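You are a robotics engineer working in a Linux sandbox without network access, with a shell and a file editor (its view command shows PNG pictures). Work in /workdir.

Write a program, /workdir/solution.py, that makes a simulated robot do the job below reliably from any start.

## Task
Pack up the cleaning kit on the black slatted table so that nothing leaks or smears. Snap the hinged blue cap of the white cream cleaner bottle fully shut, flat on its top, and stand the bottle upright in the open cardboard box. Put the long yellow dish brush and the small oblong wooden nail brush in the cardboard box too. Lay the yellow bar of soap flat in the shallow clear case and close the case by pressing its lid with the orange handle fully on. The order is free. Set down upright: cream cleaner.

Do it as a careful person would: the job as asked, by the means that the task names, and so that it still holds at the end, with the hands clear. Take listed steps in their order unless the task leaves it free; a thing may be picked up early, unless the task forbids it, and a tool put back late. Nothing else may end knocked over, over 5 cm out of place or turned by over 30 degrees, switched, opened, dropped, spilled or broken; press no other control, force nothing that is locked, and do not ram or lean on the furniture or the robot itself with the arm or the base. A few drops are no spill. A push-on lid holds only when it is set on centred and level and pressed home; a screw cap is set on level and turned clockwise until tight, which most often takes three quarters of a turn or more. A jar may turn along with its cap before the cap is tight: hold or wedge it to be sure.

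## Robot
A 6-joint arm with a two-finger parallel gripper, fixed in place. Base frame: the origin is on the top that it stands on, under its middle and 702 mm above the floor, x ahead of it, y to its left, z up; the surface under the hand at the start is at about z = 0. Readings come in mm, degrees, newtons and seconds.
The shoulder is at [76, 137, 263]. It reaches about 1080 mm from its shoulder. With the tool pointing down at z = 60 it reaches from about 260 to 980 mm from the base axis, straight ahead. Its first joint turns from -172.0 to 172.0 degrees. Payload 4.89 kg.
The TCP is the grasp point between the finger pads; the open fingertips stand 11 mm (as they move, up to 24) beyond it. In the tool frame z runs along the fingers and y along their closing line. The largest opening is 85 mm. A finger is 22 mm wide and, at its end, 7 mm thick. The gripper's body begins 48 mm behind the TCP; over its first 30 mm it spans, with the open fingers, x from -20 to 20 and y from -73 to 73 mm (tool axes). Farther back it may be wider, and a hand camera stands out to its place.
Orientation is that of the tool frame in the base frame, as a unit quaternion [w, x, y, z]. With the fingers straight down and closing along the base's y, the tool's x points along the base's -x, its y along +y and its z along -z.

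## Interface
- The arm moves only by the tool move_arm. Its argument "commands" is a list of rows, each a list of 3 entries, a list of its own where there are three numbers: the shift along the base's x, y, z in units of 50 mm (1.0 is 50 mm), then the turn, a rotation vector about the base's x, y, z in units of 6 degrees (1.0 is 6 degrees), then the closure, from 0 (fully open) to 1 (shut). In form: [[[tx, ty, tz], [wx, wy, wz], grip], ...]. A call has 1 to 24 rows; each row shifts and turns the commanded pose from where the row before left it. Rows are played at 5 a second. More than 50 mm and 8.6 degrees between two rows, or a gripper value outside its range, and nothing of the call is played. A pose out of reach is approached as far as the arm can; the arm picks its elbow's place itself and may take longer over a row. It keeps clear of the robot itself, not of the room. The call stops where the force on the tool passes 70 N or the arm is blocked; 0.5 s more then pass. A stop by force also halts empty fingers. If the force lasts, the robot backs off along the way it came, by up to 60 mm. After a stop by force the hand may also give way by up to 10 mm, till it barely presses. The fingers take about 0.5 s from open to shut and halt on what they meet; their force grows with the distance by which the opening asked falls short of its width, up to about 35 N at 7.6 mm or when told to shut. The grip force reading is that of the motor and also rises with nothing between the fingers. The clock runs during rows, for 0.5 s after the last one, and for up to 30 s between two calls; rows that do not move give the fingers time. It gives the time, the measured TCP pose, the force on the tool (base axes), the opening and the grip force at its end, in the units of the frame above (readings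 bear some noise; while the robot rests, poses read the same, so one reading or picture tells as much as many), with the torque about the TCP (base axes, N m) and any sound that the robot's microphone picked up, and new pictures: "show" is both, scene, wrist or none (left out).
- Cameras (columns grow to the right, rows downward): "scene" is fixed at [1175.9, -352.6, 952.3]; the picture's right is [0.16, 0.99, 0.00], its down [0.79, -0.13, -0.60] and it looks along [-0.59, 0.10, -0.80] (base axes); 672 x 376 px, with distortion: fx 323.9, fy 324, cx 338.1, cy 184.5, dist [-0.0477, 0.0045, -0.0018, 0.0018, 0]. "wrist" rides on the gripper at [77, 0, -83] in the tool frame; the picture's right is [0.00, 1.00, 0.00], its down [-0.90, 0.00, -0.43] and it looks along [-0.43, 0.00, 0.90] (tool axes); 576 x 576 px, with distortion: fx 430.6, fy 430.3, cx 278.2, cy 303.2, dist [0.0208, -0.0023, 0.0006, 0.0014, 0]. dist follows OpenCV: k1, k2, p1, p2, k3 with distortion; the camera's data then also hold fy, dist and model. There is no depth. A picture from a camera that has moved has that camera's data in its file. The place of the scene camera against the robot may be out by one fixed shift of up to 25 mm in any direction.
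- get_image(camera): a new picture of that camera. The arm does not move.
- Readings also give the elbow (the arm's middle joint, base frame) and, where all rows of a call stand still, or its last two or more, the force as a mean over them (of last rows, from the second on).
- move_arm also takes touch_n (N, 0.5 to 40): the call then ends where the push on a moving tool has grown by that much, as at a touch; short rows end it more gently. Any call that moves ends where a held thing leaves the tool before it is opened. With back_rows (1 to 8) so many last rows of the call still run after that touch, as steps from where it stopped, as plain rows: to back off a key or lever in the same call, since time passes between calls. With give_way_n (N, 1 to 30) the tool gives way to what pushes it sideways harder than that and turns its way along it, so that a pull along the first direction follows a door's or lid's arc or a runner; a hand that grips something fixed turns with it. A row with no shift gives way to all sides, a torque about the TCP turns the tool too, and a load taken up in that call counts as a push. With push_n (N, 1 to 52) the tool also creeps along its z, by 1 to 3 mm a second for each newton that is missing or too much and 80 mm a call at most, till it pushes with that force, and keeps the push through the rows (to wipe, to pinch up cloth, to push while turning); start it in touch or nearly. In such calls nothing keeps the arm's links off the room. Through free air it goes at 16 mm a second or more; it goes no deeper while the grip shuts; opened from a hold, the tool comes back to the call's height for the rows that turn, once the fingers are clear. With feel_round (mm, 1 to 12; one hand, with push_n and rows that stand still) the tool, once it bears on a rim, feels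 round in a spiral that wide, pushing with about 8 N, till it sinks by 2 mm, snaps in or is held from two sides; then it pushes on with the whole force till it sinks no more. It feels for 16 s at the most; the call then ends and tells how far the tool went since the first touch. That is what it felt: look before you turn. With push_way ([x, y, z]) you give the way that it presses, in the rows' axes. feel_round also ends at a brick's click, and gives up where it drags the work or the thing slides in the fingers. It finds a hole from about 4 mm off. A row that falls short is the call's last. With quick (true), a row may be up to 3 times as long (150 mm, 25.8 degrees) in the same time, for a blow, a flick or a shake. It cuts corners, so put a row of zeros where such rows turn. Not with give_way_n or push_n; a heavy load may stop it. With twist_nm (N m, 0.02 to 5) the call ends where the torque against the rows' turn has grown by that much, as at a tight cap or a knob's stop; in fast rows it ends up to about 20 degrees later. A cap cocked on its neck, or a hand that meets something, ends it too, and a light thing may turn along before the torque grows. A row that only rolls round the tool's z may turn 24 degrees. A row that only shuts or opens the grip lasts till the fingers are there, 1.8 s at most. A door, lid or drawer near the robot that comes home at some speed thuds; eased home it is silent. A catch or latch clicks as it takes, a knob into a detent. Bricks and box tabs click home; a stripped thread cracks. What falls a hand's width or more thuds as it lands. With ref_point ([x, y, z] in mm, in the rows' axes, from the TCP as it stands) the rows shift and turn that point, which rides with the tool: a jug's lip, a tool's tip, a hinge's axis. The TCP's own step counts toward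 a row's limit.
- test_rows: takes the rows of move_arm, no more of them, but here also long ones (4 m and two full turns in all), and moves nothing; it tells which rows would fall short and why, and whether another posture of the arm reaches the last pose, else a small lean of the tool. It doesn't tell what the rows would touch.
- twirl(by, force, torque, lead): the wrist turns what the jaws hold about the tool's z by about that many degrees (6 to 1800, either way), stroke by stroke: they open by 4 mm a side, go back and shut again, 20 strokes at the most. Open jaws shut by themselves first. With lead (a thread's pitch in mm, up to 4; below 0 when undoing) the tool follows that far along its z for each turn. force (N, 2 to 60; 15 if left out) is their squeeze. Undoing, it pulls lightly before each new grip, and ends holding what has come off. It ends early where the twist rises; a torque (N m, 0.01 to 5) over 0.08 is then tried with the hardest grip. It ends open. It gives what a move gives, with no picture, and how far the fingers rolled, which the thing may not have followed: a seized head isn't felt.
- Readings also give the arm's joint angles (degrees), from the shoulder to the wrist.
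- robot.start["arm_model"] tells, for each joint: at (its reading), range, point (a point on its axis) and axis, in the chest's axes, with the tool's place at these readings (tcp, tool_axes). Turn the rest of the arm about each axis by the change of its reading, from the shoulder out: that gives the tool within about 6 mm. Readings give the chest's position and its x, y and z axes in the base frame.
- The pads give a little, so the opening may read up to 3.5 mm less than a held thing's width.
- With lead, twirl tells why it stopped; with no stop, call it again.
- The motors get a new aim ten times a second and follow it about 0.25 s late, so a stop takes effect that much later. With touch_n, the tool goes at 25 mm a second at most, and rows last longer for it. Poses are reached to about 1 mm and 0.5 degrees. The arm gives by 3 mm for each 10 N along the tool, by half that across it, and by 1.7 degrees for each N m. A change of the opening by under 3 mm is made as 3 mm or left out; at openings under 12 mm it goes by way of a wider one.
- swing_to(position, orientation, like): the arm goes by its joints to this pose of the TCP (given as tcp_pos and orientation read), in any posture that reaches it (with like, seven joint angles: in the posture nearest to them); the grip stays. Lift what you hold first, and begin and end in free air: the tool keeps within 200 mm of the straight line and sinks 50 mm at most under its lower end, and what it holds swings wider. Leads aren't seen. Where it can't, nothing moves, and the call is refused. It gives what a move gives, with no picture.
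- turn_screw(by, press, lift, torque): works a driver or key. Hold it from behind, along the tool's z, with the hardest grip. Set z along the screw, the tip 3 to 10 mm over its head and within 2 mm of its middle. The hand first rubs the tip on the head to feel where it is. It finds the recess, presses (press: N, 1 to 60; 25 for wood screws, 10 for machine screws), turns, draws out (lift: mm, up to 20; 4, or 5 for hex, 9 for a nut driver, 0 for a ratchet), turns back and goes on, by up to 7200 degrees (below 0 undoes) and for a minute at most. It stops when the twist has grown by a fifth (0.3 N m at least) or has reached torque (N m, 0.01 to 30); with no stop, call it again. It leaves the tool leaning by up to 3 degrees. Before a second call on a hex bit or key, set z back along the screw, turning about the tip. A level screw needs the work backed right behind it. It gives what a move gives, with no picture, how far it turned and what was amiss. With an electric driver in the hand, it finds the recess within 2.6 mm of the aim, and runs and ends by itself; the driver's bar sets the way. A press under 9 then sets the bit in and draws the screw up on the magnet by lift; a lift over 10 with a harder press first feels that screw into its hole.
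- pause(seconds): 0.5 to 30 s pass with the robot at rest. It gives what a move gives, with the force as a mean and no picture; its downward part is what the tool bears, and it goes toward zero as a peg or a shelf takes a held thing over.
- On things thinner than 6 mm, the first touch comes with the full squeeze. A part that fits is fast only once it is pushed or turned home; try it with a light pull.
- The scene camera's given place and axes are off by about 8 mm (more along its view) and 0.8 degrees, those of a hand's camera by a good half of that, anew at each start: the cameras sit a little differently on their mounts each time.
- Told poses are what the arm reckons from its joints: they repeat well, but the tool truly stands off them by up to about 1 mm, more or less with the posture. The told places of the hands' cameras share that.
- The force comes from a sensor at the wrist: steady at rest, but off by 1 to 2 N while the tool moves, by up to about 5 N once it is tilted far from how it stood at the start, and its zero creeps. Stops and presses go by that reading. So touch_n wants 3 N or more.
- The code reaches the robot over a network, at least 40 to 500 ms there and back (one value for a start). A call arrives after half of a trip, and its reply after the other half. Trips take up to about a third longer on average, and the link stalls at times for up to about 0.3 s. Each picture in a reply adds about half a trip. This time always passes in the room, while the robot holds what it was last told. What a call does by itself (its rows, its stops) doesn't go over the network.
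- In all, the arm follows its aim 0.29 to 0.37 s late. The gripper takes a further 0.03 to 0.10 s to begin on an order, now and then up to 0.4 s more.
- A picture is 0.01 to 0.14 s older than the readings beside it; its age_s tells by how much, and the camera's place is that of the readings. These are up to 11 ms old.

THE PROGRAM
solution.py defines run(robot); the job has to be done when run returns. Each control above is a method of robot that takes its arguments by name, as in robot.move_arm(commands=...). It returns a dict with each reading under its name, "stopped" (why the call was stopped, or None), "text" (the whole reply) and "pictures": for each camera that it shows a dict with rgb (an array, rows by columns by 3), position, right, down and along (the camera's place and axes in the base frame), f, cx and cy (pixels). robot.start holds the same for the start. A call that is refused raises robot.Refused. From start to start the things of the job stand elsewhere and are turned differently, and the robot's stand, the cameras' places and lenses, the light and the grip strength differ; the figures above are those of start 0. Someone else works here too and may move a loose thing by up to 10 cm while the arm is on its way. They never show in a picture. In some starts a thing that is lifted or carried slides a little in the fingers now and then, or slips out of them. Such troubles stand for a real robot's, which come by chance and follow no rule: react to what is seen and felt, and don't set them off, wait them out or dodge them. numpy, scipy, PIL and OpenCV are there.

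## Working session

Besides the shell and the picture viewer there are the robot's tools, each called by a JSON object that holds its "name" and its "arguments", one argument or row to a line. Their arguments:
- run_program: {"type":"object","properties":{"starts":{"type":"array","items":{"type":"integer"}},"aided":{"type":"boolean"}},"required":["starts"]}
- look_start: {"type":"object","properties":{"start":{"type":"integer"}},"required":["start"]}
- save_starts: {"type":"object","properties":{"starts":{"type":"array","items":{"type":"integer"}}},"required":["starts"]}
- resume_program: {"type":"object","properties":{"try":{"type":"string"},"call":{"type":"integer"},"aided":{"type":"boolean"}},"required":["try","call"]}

Start 0 reads:
time_s: 0.0
tcp_pos: [492.2, 83.2, 377.5]
orientation: [0.0, 0.0, 1.0, 0.0]
wrist_force: [0.0, 0.0, 0.0]
ft_torque: [0.0, 0.0, 0.0]
opening: 85.3
grasp_force: 0.1
joint angles: [-6.9, -9.2, 0.0, 108.4, 99.2, 90.0, -6.8]
elbow: [-6.1, 15.0, 683.2]
chest position: [0.0, -0.0, 263.0]
chest axes: [[1.0, 0.0004, 0.0], [-0.0004, 1.0, 0.0], [0.0, 0.0, 1.0]]
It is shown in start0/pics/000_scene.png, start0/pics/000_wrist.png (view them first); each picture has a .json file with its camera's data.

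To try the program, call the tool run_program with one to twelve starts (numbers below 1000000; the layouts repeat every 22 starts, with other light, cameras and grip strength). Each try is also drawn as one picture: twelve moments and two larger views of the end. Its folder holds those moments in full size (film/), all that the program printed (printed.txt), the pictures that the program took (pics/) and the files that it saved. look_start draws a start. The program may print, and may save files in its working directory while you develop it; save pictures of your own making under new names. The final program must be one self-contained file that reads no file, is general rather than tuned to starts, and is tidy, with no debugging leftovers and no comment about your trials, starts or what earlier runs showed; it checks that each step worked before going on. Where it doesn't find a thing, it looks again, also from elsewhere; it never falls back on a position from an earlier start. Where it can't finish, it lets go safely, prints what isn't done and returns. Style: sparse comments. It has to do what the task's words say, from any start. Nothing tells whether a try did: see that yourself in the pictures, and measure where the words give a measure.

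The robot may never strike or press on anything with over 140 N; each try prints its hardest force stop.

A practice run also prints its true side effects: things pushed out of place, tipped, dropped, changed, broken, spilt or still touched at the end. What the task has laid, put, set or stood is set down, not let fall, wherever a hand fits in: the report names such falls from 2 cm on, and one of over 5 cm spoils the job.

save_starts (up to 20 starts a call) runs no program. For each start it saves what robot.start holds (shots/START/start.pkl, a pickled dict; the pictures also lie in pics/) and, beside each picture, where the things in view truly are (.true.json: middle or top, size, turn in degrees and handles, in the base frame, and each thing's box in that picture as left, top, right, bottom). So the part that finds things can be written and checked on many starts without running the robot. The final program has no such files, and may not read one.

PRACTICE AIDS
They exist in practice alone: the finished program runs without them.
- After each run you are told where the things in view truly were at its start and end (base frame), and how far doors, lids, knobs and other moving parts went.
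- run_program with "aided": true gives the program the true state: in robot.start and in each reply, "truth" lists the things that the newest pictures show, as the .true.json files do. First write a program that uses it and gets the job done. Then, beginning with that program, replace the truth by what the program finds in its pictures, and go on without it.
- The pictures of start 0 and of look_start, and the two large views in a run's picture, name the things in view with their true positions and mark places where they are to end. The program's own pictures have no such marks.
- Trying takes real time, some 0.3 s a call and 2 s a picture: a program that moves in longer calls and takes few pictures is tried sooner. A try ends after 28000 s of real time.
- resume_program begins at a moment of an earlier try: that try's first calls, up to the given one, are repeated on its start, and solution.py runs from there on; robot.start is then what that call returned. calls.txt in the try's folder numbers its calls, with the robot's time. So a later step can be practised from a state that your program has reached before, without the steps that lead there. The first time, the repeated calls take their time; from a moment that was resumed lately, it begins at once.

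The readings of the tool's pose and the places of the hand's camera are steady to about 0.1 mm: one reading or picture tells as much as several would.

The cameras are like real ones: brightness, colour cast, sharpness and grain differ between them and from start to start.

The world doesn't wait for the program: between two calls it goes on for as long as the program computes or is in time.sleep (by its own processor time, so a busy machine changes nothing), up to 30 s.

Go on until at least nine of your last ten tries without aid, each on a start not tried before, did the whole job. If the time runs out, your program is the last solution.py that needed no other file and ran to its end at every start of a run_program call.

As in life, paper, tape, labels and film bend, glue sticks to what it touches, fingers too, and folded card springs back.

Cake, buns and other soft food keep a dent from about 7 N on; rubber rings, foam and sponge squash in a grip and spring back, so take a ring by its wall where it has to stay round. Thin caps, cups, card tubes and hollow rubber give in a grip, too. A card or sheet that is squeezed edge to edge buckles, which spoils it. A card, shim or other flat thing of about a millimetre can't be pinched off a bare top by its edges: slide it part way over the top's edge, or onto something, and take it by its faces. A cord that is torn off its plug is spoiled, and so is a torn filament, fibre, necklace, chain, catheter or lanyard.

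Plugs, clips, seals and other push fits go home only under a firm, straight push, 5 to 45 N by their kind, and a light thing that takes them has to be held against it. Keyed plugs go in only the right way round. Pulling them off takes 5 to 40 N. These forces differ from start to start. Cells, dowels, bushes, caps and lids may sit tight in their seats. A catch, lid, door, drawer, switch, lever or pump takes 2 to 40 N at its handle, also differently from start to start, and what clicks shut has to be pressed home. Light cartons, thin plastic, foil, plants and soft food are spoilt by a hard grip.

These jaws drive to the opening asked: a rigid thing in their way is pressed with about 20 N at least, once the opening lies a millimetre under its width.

```bash
cd /workdir; ls -laR . | head -50; cat start0/pics/*.json; nproc; free -g; python3 -c "import cv2, numpy, scipy, sys; print(cv2.__version__, numpy.__version__, scipy.__version__, sys.version)"; pip list 2>/dev/null
```

```text
.:
total 16
drwxr-xr-x  4 agent agent 4096 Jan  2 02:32 .
drwxr-xr-x 22 root  root  4096 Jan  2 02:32 ..
drwxr-xr-x  2 agent agent 4096 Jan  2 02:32 pics
drwxr-xr-x  3 agent agent 4096 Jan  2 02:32 start0

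./pics:
total 8
drwxr-xr-x 2 agent agent 4096 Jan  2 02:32 .
drwxr-xr-x 4 agent agent 4096 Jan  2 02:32 ..

./start0:
total 12
drwxr-xr-x 3 agent agent 4096 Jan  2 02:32 .
drwxr-xr-x 4 agent agent 4096 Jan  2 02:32 ..
drwxr-xr-x 2 agent agent 4096 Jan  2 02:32 pics

./start0/pics:
total 780
drwxr-xr-x 2 agent agent   4096 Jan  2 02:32 .
drwxr-xr-x 3 agent agent   4096 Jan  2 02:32 ..
-rw-r--r-- 1 agent agent    273 Jan  1  1970 000_scene.json
-rw-r--r-- 1 agent agent 352741 Jan  1  1970 000_scene.png
-rw-r--r-- 1 agent agent    270 Jan  1  1970 000_wrist.json
-rw-r--r-- 1 agent agent 424512 Jan  1  1970 000_wrist.png
{"position": [1175.9, -352.6, 952.3], "right": [0.1636, 0.9865, 0.0], "down": [0.789, -0.1309, -0.6003], "along": [-0.5922, 0.0982, -0.7998], "f": 323.9, "cx": 338.1, "cy": 184.5, "fy": 324.0, "dist": [-0.0477, 0.0045, -0.0018, 0.0018, 0], "model": "radial", "age_s": 0.05}{"position": [415.3, 82.9, 460.2], "right": [0.0013, 1.0, -0.0004], "down": [0.9024, -0.001, 0.4308], "along": [0.4308, -0.0009, -0.9024], "f": 430.6, "cx": 278.2, "cy": 303.2, "fy": 430.3, "dist": [0.0208, -0.0023, 0.0006, 0.0014, 0], "model": "radial", "age_s": 0.015}2
               total        used        free      shared  buff/cache   available
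Mem:               3           0           3           0           0           3
Swap:              0           0           0
4.12.0 2.3.5 1.16.1 3.13.15 (main, Aug  5 2026, 12:25:43) [GCC 15.3.0]
```

View /workdir/start0/pics/000_scene.png

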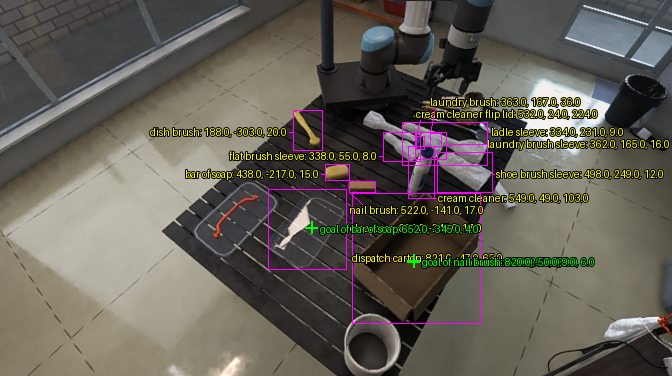

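View /workdir/start0/pics/000_wrist.png

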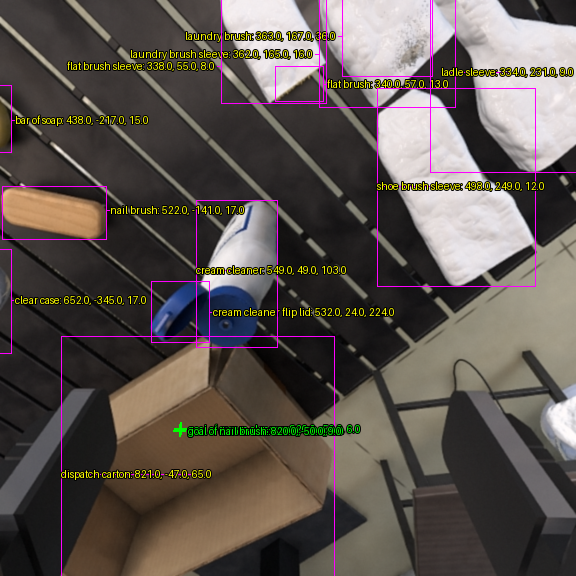

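{"name": "save_starts", "arguments": {
  "starts": [0,1,2,3,4,5,6,7,8,9,10,11,12,13,14,15,16,17,18,19]
}}

```text
shots/0: start.pkl, pics/000_scene.true.json, pics/000_wrist.true.json
shots/1: start.pkl, pics/000_scene.true.json, pics/000_wrist.true.json
shots/2: start.pkl, pics/000_scene.true.json, pics/000_wrist.true.json
shots/3: start.pkl, pics/000_scene.true.json, pics/000_wrist.true.json
shots/4: start.pkl, pics/000_scene.true.json, pics/000_wrist.true.json
shots/5: start.pkl, pics/000_scene.true.json, pics/000_wrist.true.json
shots/6: start.pkl, pics/000_scene.true.json, pics/000_wrist.true.json
shots/7: start.pkl, pics/000_scene.true.json, pics/000_wrist.true.json
shots/8: start.pkl, pics/000_scene.true.json, pics/000_wrist.true.json
shots/9: start.pkl, pics/000_scene.true.json, pics/000_wrist.true.json
shots/10: start.pkl, pics/000_scene.true.json, pics/000_wrist.true.json
shots/11: start.pkl, pics/000_scene.true.json, pics/000_wrist.true.json
shots/12: start.pkl, pics/000_scene.true.json, pics/000_wrist.true.json
shots/13: start.pkl, pics/000_scene.true.json, pics/000_wrist.true.json
shots/14: start.pkl, pics/000_scene.true.json, pics/000_wrist.true.json
shots/15: start.pkl, pics/000_scene.true.json, pics/000_wrist.true.json
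shots/16: start.pkl, pics/000_scene.true.json, pics/000_wrist.true.json
shots/17: start.pkl, pics/000_scene.true.json, pics/000_wrist.true.json
shots/18: start.pkl, pics/000_scene.true.json, pics/000_wrist.true.json
shots/19: start.pkl, pics/000_scene.true.json, pics/000_wrist.true.json
```

```bash
cd /workdir; ls -R shots/0; cat shots/0/pics/000_scene.true.json | python3 -m json.tool --compact; echo; python3 -c "
import pickle
d=pickle.load(open('shots/0/start.pkl','rb'))
for k,v in d.items():
    if k=='pictures':
        for c,p in v.items():
            print(c,{a:(b if a!='rgb' else b.shape) for a,b in p.items()})
    else: print(k,repr(v))
"
```

```text
shots/0:
pics
start.pkl

shots/0/pics:
000_scene.json
000_scene.png
000_scene.true.json
000_wrist.json
000_wrist.png
000_wrist.true.json
{"time_s":0.0,"things":[{"name":"cream cleaner flip lid","centre":[532.0,24.0,224.0],"handles":[[529.0,21.0,246.0]],"moves":"turns","axis":[0.82,-0.58,0.0],"pivot":[538.0,33.0,207.0],"now":110.0,"shut_open":[0.0,150.0],"box":[416,136,424,149]},{"name":"cream cleaner","centre":[549.0,49.0,103.0],"size":[80.0,46.0,205.0],"yaw":145.0,"tilt":0,"foot_top_z":[0.0,205.0],"box":[408,146,434,198]},{"name":"carton","top":[820.0,-50.0,6.0],"size":[301.0,181.0],"yaw":125.0},{"name":"dish brush","centre":[188.0,-303.0,20.0],"size":[250.0,50.0,39.0],"yaw":16.0,"tilt":0,"foot_top_z":[0.0,39.0],"handles":[[125.0,-322.0,13.0]],"box":[293,110,322,150]},{"name":"dispatch carton","centre":[821.0,-47.0,65.0],"size":[348.0,227.0,130.0],"yaw":125.0,"tilt":0,"foot_top_z":[0.0,130.0],"box":[352,193,480,323]},{"name":"nail brush","centre":[522.0,-141.0,17.0],"size":[95.0,36.0,34.0],"yaw":-102.0,"tilt":0,"foot_top_z":[0.0,34.0],"box":[349,181,375,192]},{"name":"bar of soap","centre":[438.0,-217.0,15.0],"size":[87.0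,57.0,30.0],"yaw":94.0,"tilt":0,"foot_top_z":[0.0,30.0],"box":[325,164,349,180]},{"name":"clear case","top":[652.0,-345.0,4.0],"size":[249.0,139.0],"yaw":140.0},{"name":"clear case","centre":[652.0,-345.0,17.0],"size":[265.0,155.0,34.0],"yaw":140.0,"tilt":0,"foot_top_z":[0.0,34.0],"box":[268,189,346,269]},{"name":"laundry brush","centre":[363.0,167.0,36.0],"size":[80.0,64.0,24.0],"yaw":50.0,"tilt":0,"foot_top_z":[24.0,48.0],"box":[430,133,441,146]},{"name":"laundry brush sleeve","centre":[362.0,165.0,16.0],"corners":[[424.0,170.0,26.0],[366.0,228.0,26.0],[313.0,141.0,2.0],[338.0,116.0,2.0]],"top_z":53.0,"box":[415,132,446,159]},{"name":"flat brush","centre":[340.0,57.0,13.0],"size":[146.0,49.0,9.0],"yaw":34.0,"tilt":2,"foot_top_z":[6.0,20.0]},{"name":"flat brush sleeve","centre":[338.0,55.0,8.0],"corners":[[388.0,124.0,0.0],[263.0,15.0,2.0],[270.0,4.0,2.0],[421.0,74.0,11.0]],"top_z":23.0,"box":[383,132,420,161]},{"name":"shoe brush sleeve","centre":[498.0,249.0,12.0],"corners":[[545.0,340.0,12.0],[409.0,208.0,2.0],[431.0,177.0,2.0],[597.0,267.0,23.0]],"top_z":40.0,"box":[437,152,492,192]},{"name":"ladle sleeve","centre":[334.0,231.0,9.0],"corners":[[481.0,324.0,24.0],[409.0,388.0,12.0],[208.0,113.0,2.0],[230.0,93.0,2.0]],"top_z":40.0,"box":[402,122,487,165]}]}

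stopped None
text 'time_s: 0.0\ntcp_pos: [492.2, 83.2, 377.5]\norientation: [0.0, 0.0, 1.0, 0.0]\nwrist_force: [0.0, 0.0, 0.0]\nft_torque: [0.0, 0.0, 0.0]\nopening: 85.3\ngrasp_force: 0.1\njoint angles: [-6.9, -9.2, 0.0, 108.4, 99.2, 90.0, -6.8]\nelbow: [-6.1, 15.0, 683.2]\nchest position: [0.0, -0.0, 263.0]\nchest axes: [[1.0, 0.0004, 0.0], [-0.0004, 1.0, 0.0], [0.0, 0.0, 1.0]]'
time_s 0.0
tcp_pos [492.2, 83.2, 377.5]
orientation [0.0, 0.0, 1.0, 0.0]
wrist_force [0.0, 0.0, 0.0]
ft_torque [0.0, 0.0, 0.0]
opening 85.3
grasp_force 0.1
joint angles [-6.9, -9.2, 0.0, 108.4, 99.2, 90.0, -6.8]
elbow [-6.1, 15.0, 683.2]
chest position [0.0, -0.0, 263.0]
chest axes [[1.0, 0.0004, 0.0], [-0.0004, 1.0, 0.0], [0.0, 0.0, 1.0]]
scene {'position': array([1175.9, -352.6,  952.3]), 'right': array([0.1636, 0.9865, 0.    ]), 'down': array([ 0.789 , -0.1309, -0.6003]), 'along': array([-0.5922,  0.0982, -0.7998]), 'f': 323.9, 'cx': 338.1, 'cy': 184.5, 'fy': 324.0, 'dist': array([-0.0477,  0.0045, -0.0018,  0.0018,  0.    ]), 'model': 'radial', 'age_s': 0.05, 'rgb': (376, 672, 3)}
wrist {'position': array([415.3,  82.9, 460.2]), 'right': array([ 1.3e-03,  1.0e+00, -4.0e-04]), 'down': array([ 0.9024, -0.001 ,  0.4308]), 'along': array([ 4.308e-01, -9.000e-04, -9.024e-01]), 'f': 430.6, 'cx': 278.2, 'cy': 303.2, 'fy': 430.3, 'dist': array([ 0.0208, -0.0023,  0.0006,  0.0014,  0.    ]), 'model': 'radial', 'age_s': 0.015, 'rgb': (576, 576, 3)}
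arm_model {'at': [-6.88, -9.17, 0.0, 108.38, 99.21, 89.99, -6.81], 'range': [[-170.0, 170.0], [-95.0, 112.0], [0.0, 0.0], [2.0, 164.0], [-66.0, 273.0], [-170.0, 170.0], [-175.0, 175.0]], 'point': [[60.0, 0.0, 0.0], [76.5, 137.0, 0.0], [76.5, 137.0, 0.0], [-6.4, 15.1, 419.6], [377.8, -31.3, 356.8], [393.0, 94.8, 356.8], [492.2, 82.8, 256.8]], 'axis': [[0.0, 0.0, 1.0], [0.1198, 0.9928, 0.0], [0.0, 0.0, 0.0], [0.1198, 0.9928, 0.0], [-0.1198, -0.9928, 0.0], [-0.9928, 0.1198, 0.0002], [-0.0001, 0.0002, -1.0]], 'slides': [False, False, False, False, False, False, False], 'tcp': [492.2, 82.9, 114.8], 'tool_axes': [[-1.0, 0.0012, 0.0001], [0.0012, 1.0, 0.0002], [-0.0001, 0.0002, -1.0]]}
```

{"name": "save_starts", "arguments": {
  "starts": [20,21,22,23,24,25,26,27,28,29,30,31,32,33,34,35,36,37,38,39]
}}

```text
shots/20: start.pkl, pics/000_scene.true.json, pics/000_wrist.true.json
shots/21: start.pkl, pics/000_scene.true.json, pics/000_wrist.true.json
shots/22: start.pkl, pics/000_scene.true.json, pics/000_wrist.true.json
shots/23: start.pkl, pics/000_scene.true.json, pics/000_wrist.true.json
shots/24: start.pkl, pics/000_scene.true.json, pics/000_wrist.true.json
shots/25: start.pkl, pics/000_scene.true.json, pics/000_wrist.true.json
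shots/26: start.pkl, pics/000_scene.true.json, pics/000_wrist.true.json
shots/27: start.pkl, pics/000_scene.true.json, pics/000_wrist.true.json
shots/28: start.pkl, pics/000_scene.true.json, pics/000_wrist.true.json
shots/29: start.pkl, pics/000_scene.true.json, pics/000_wrist.true.json
shots/30: start.pkl, pics/000_scene.true.json, pics/000_wrist.true.json
shots/31: start.pkl, pics/000_scene.true.json, pics/000_wrist.true.json
shots/32: start.pkl, pics/000_scene.true.json, pics/000_wrist.true.json
shots/33: start.pkl, pics/000_scene.true.json, pics/000_wrist.true.json
shots/34: start.pkl, pics/000_scene.true.json, pics/000_wrist.true.json
shots/35: start.pkl, pics/000_scene.true.json, pics/000_wrist.true.json
shots/36: start.pkl, pics/000_scene.true.json, pics/000_wrist.true.json
shots/37: start.pkl, pics/000_scene.true.json, pics/000_wrist.true.json
shots/38: start.pkl, pics/000_scene.true.json, pics/000_wrist.true.json
shots/39: start.pkl, pics/000_scene.true.json, pics/000_wrist.true.json
```

```bash
cd /workdir; mkdir -p w; cat > w/mont.py <<'E'
import cv2,numpy as np,sys
def mont(ims,cols,out,scale=1):
    h=max(i.shape[0] for i in ims);w=max(i.shape[1] for i in ims)
    rows=(len(ims)+cols-1)//cols
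    M=np.zeros((rows*h,cols*w,3),np.uint8)
    for k,i in enumerate(ims):
        M[(k//cols)*h:(k//cols)*h+i.shape[0],(k%cols)*w:(k%cols)*w+i.shape[1]]=i
    if scale!=1: M=cv2.resize(M,None,fx=scale,fy=scale,interpolation=cv2.INTER_AREA if scale<1 else cv2.INTER_CUBIC)
    cv2.imwrite(out,M)
E
python3 -c "
import sys;sys.path.insert(0,'w')
from mont import *
for a in (0,12):
  ims=[]
  for s in range(a,a+12):
    i=cv2.imread(f'shots/{s}/pics/000_scene.png');cv2.putText(i,str(s),(5,25),0,1,(0,255,255),2);ims.append(i)
  mont(ims,3,f'w/m{a}.png')
"
```

```text
(no output)
```

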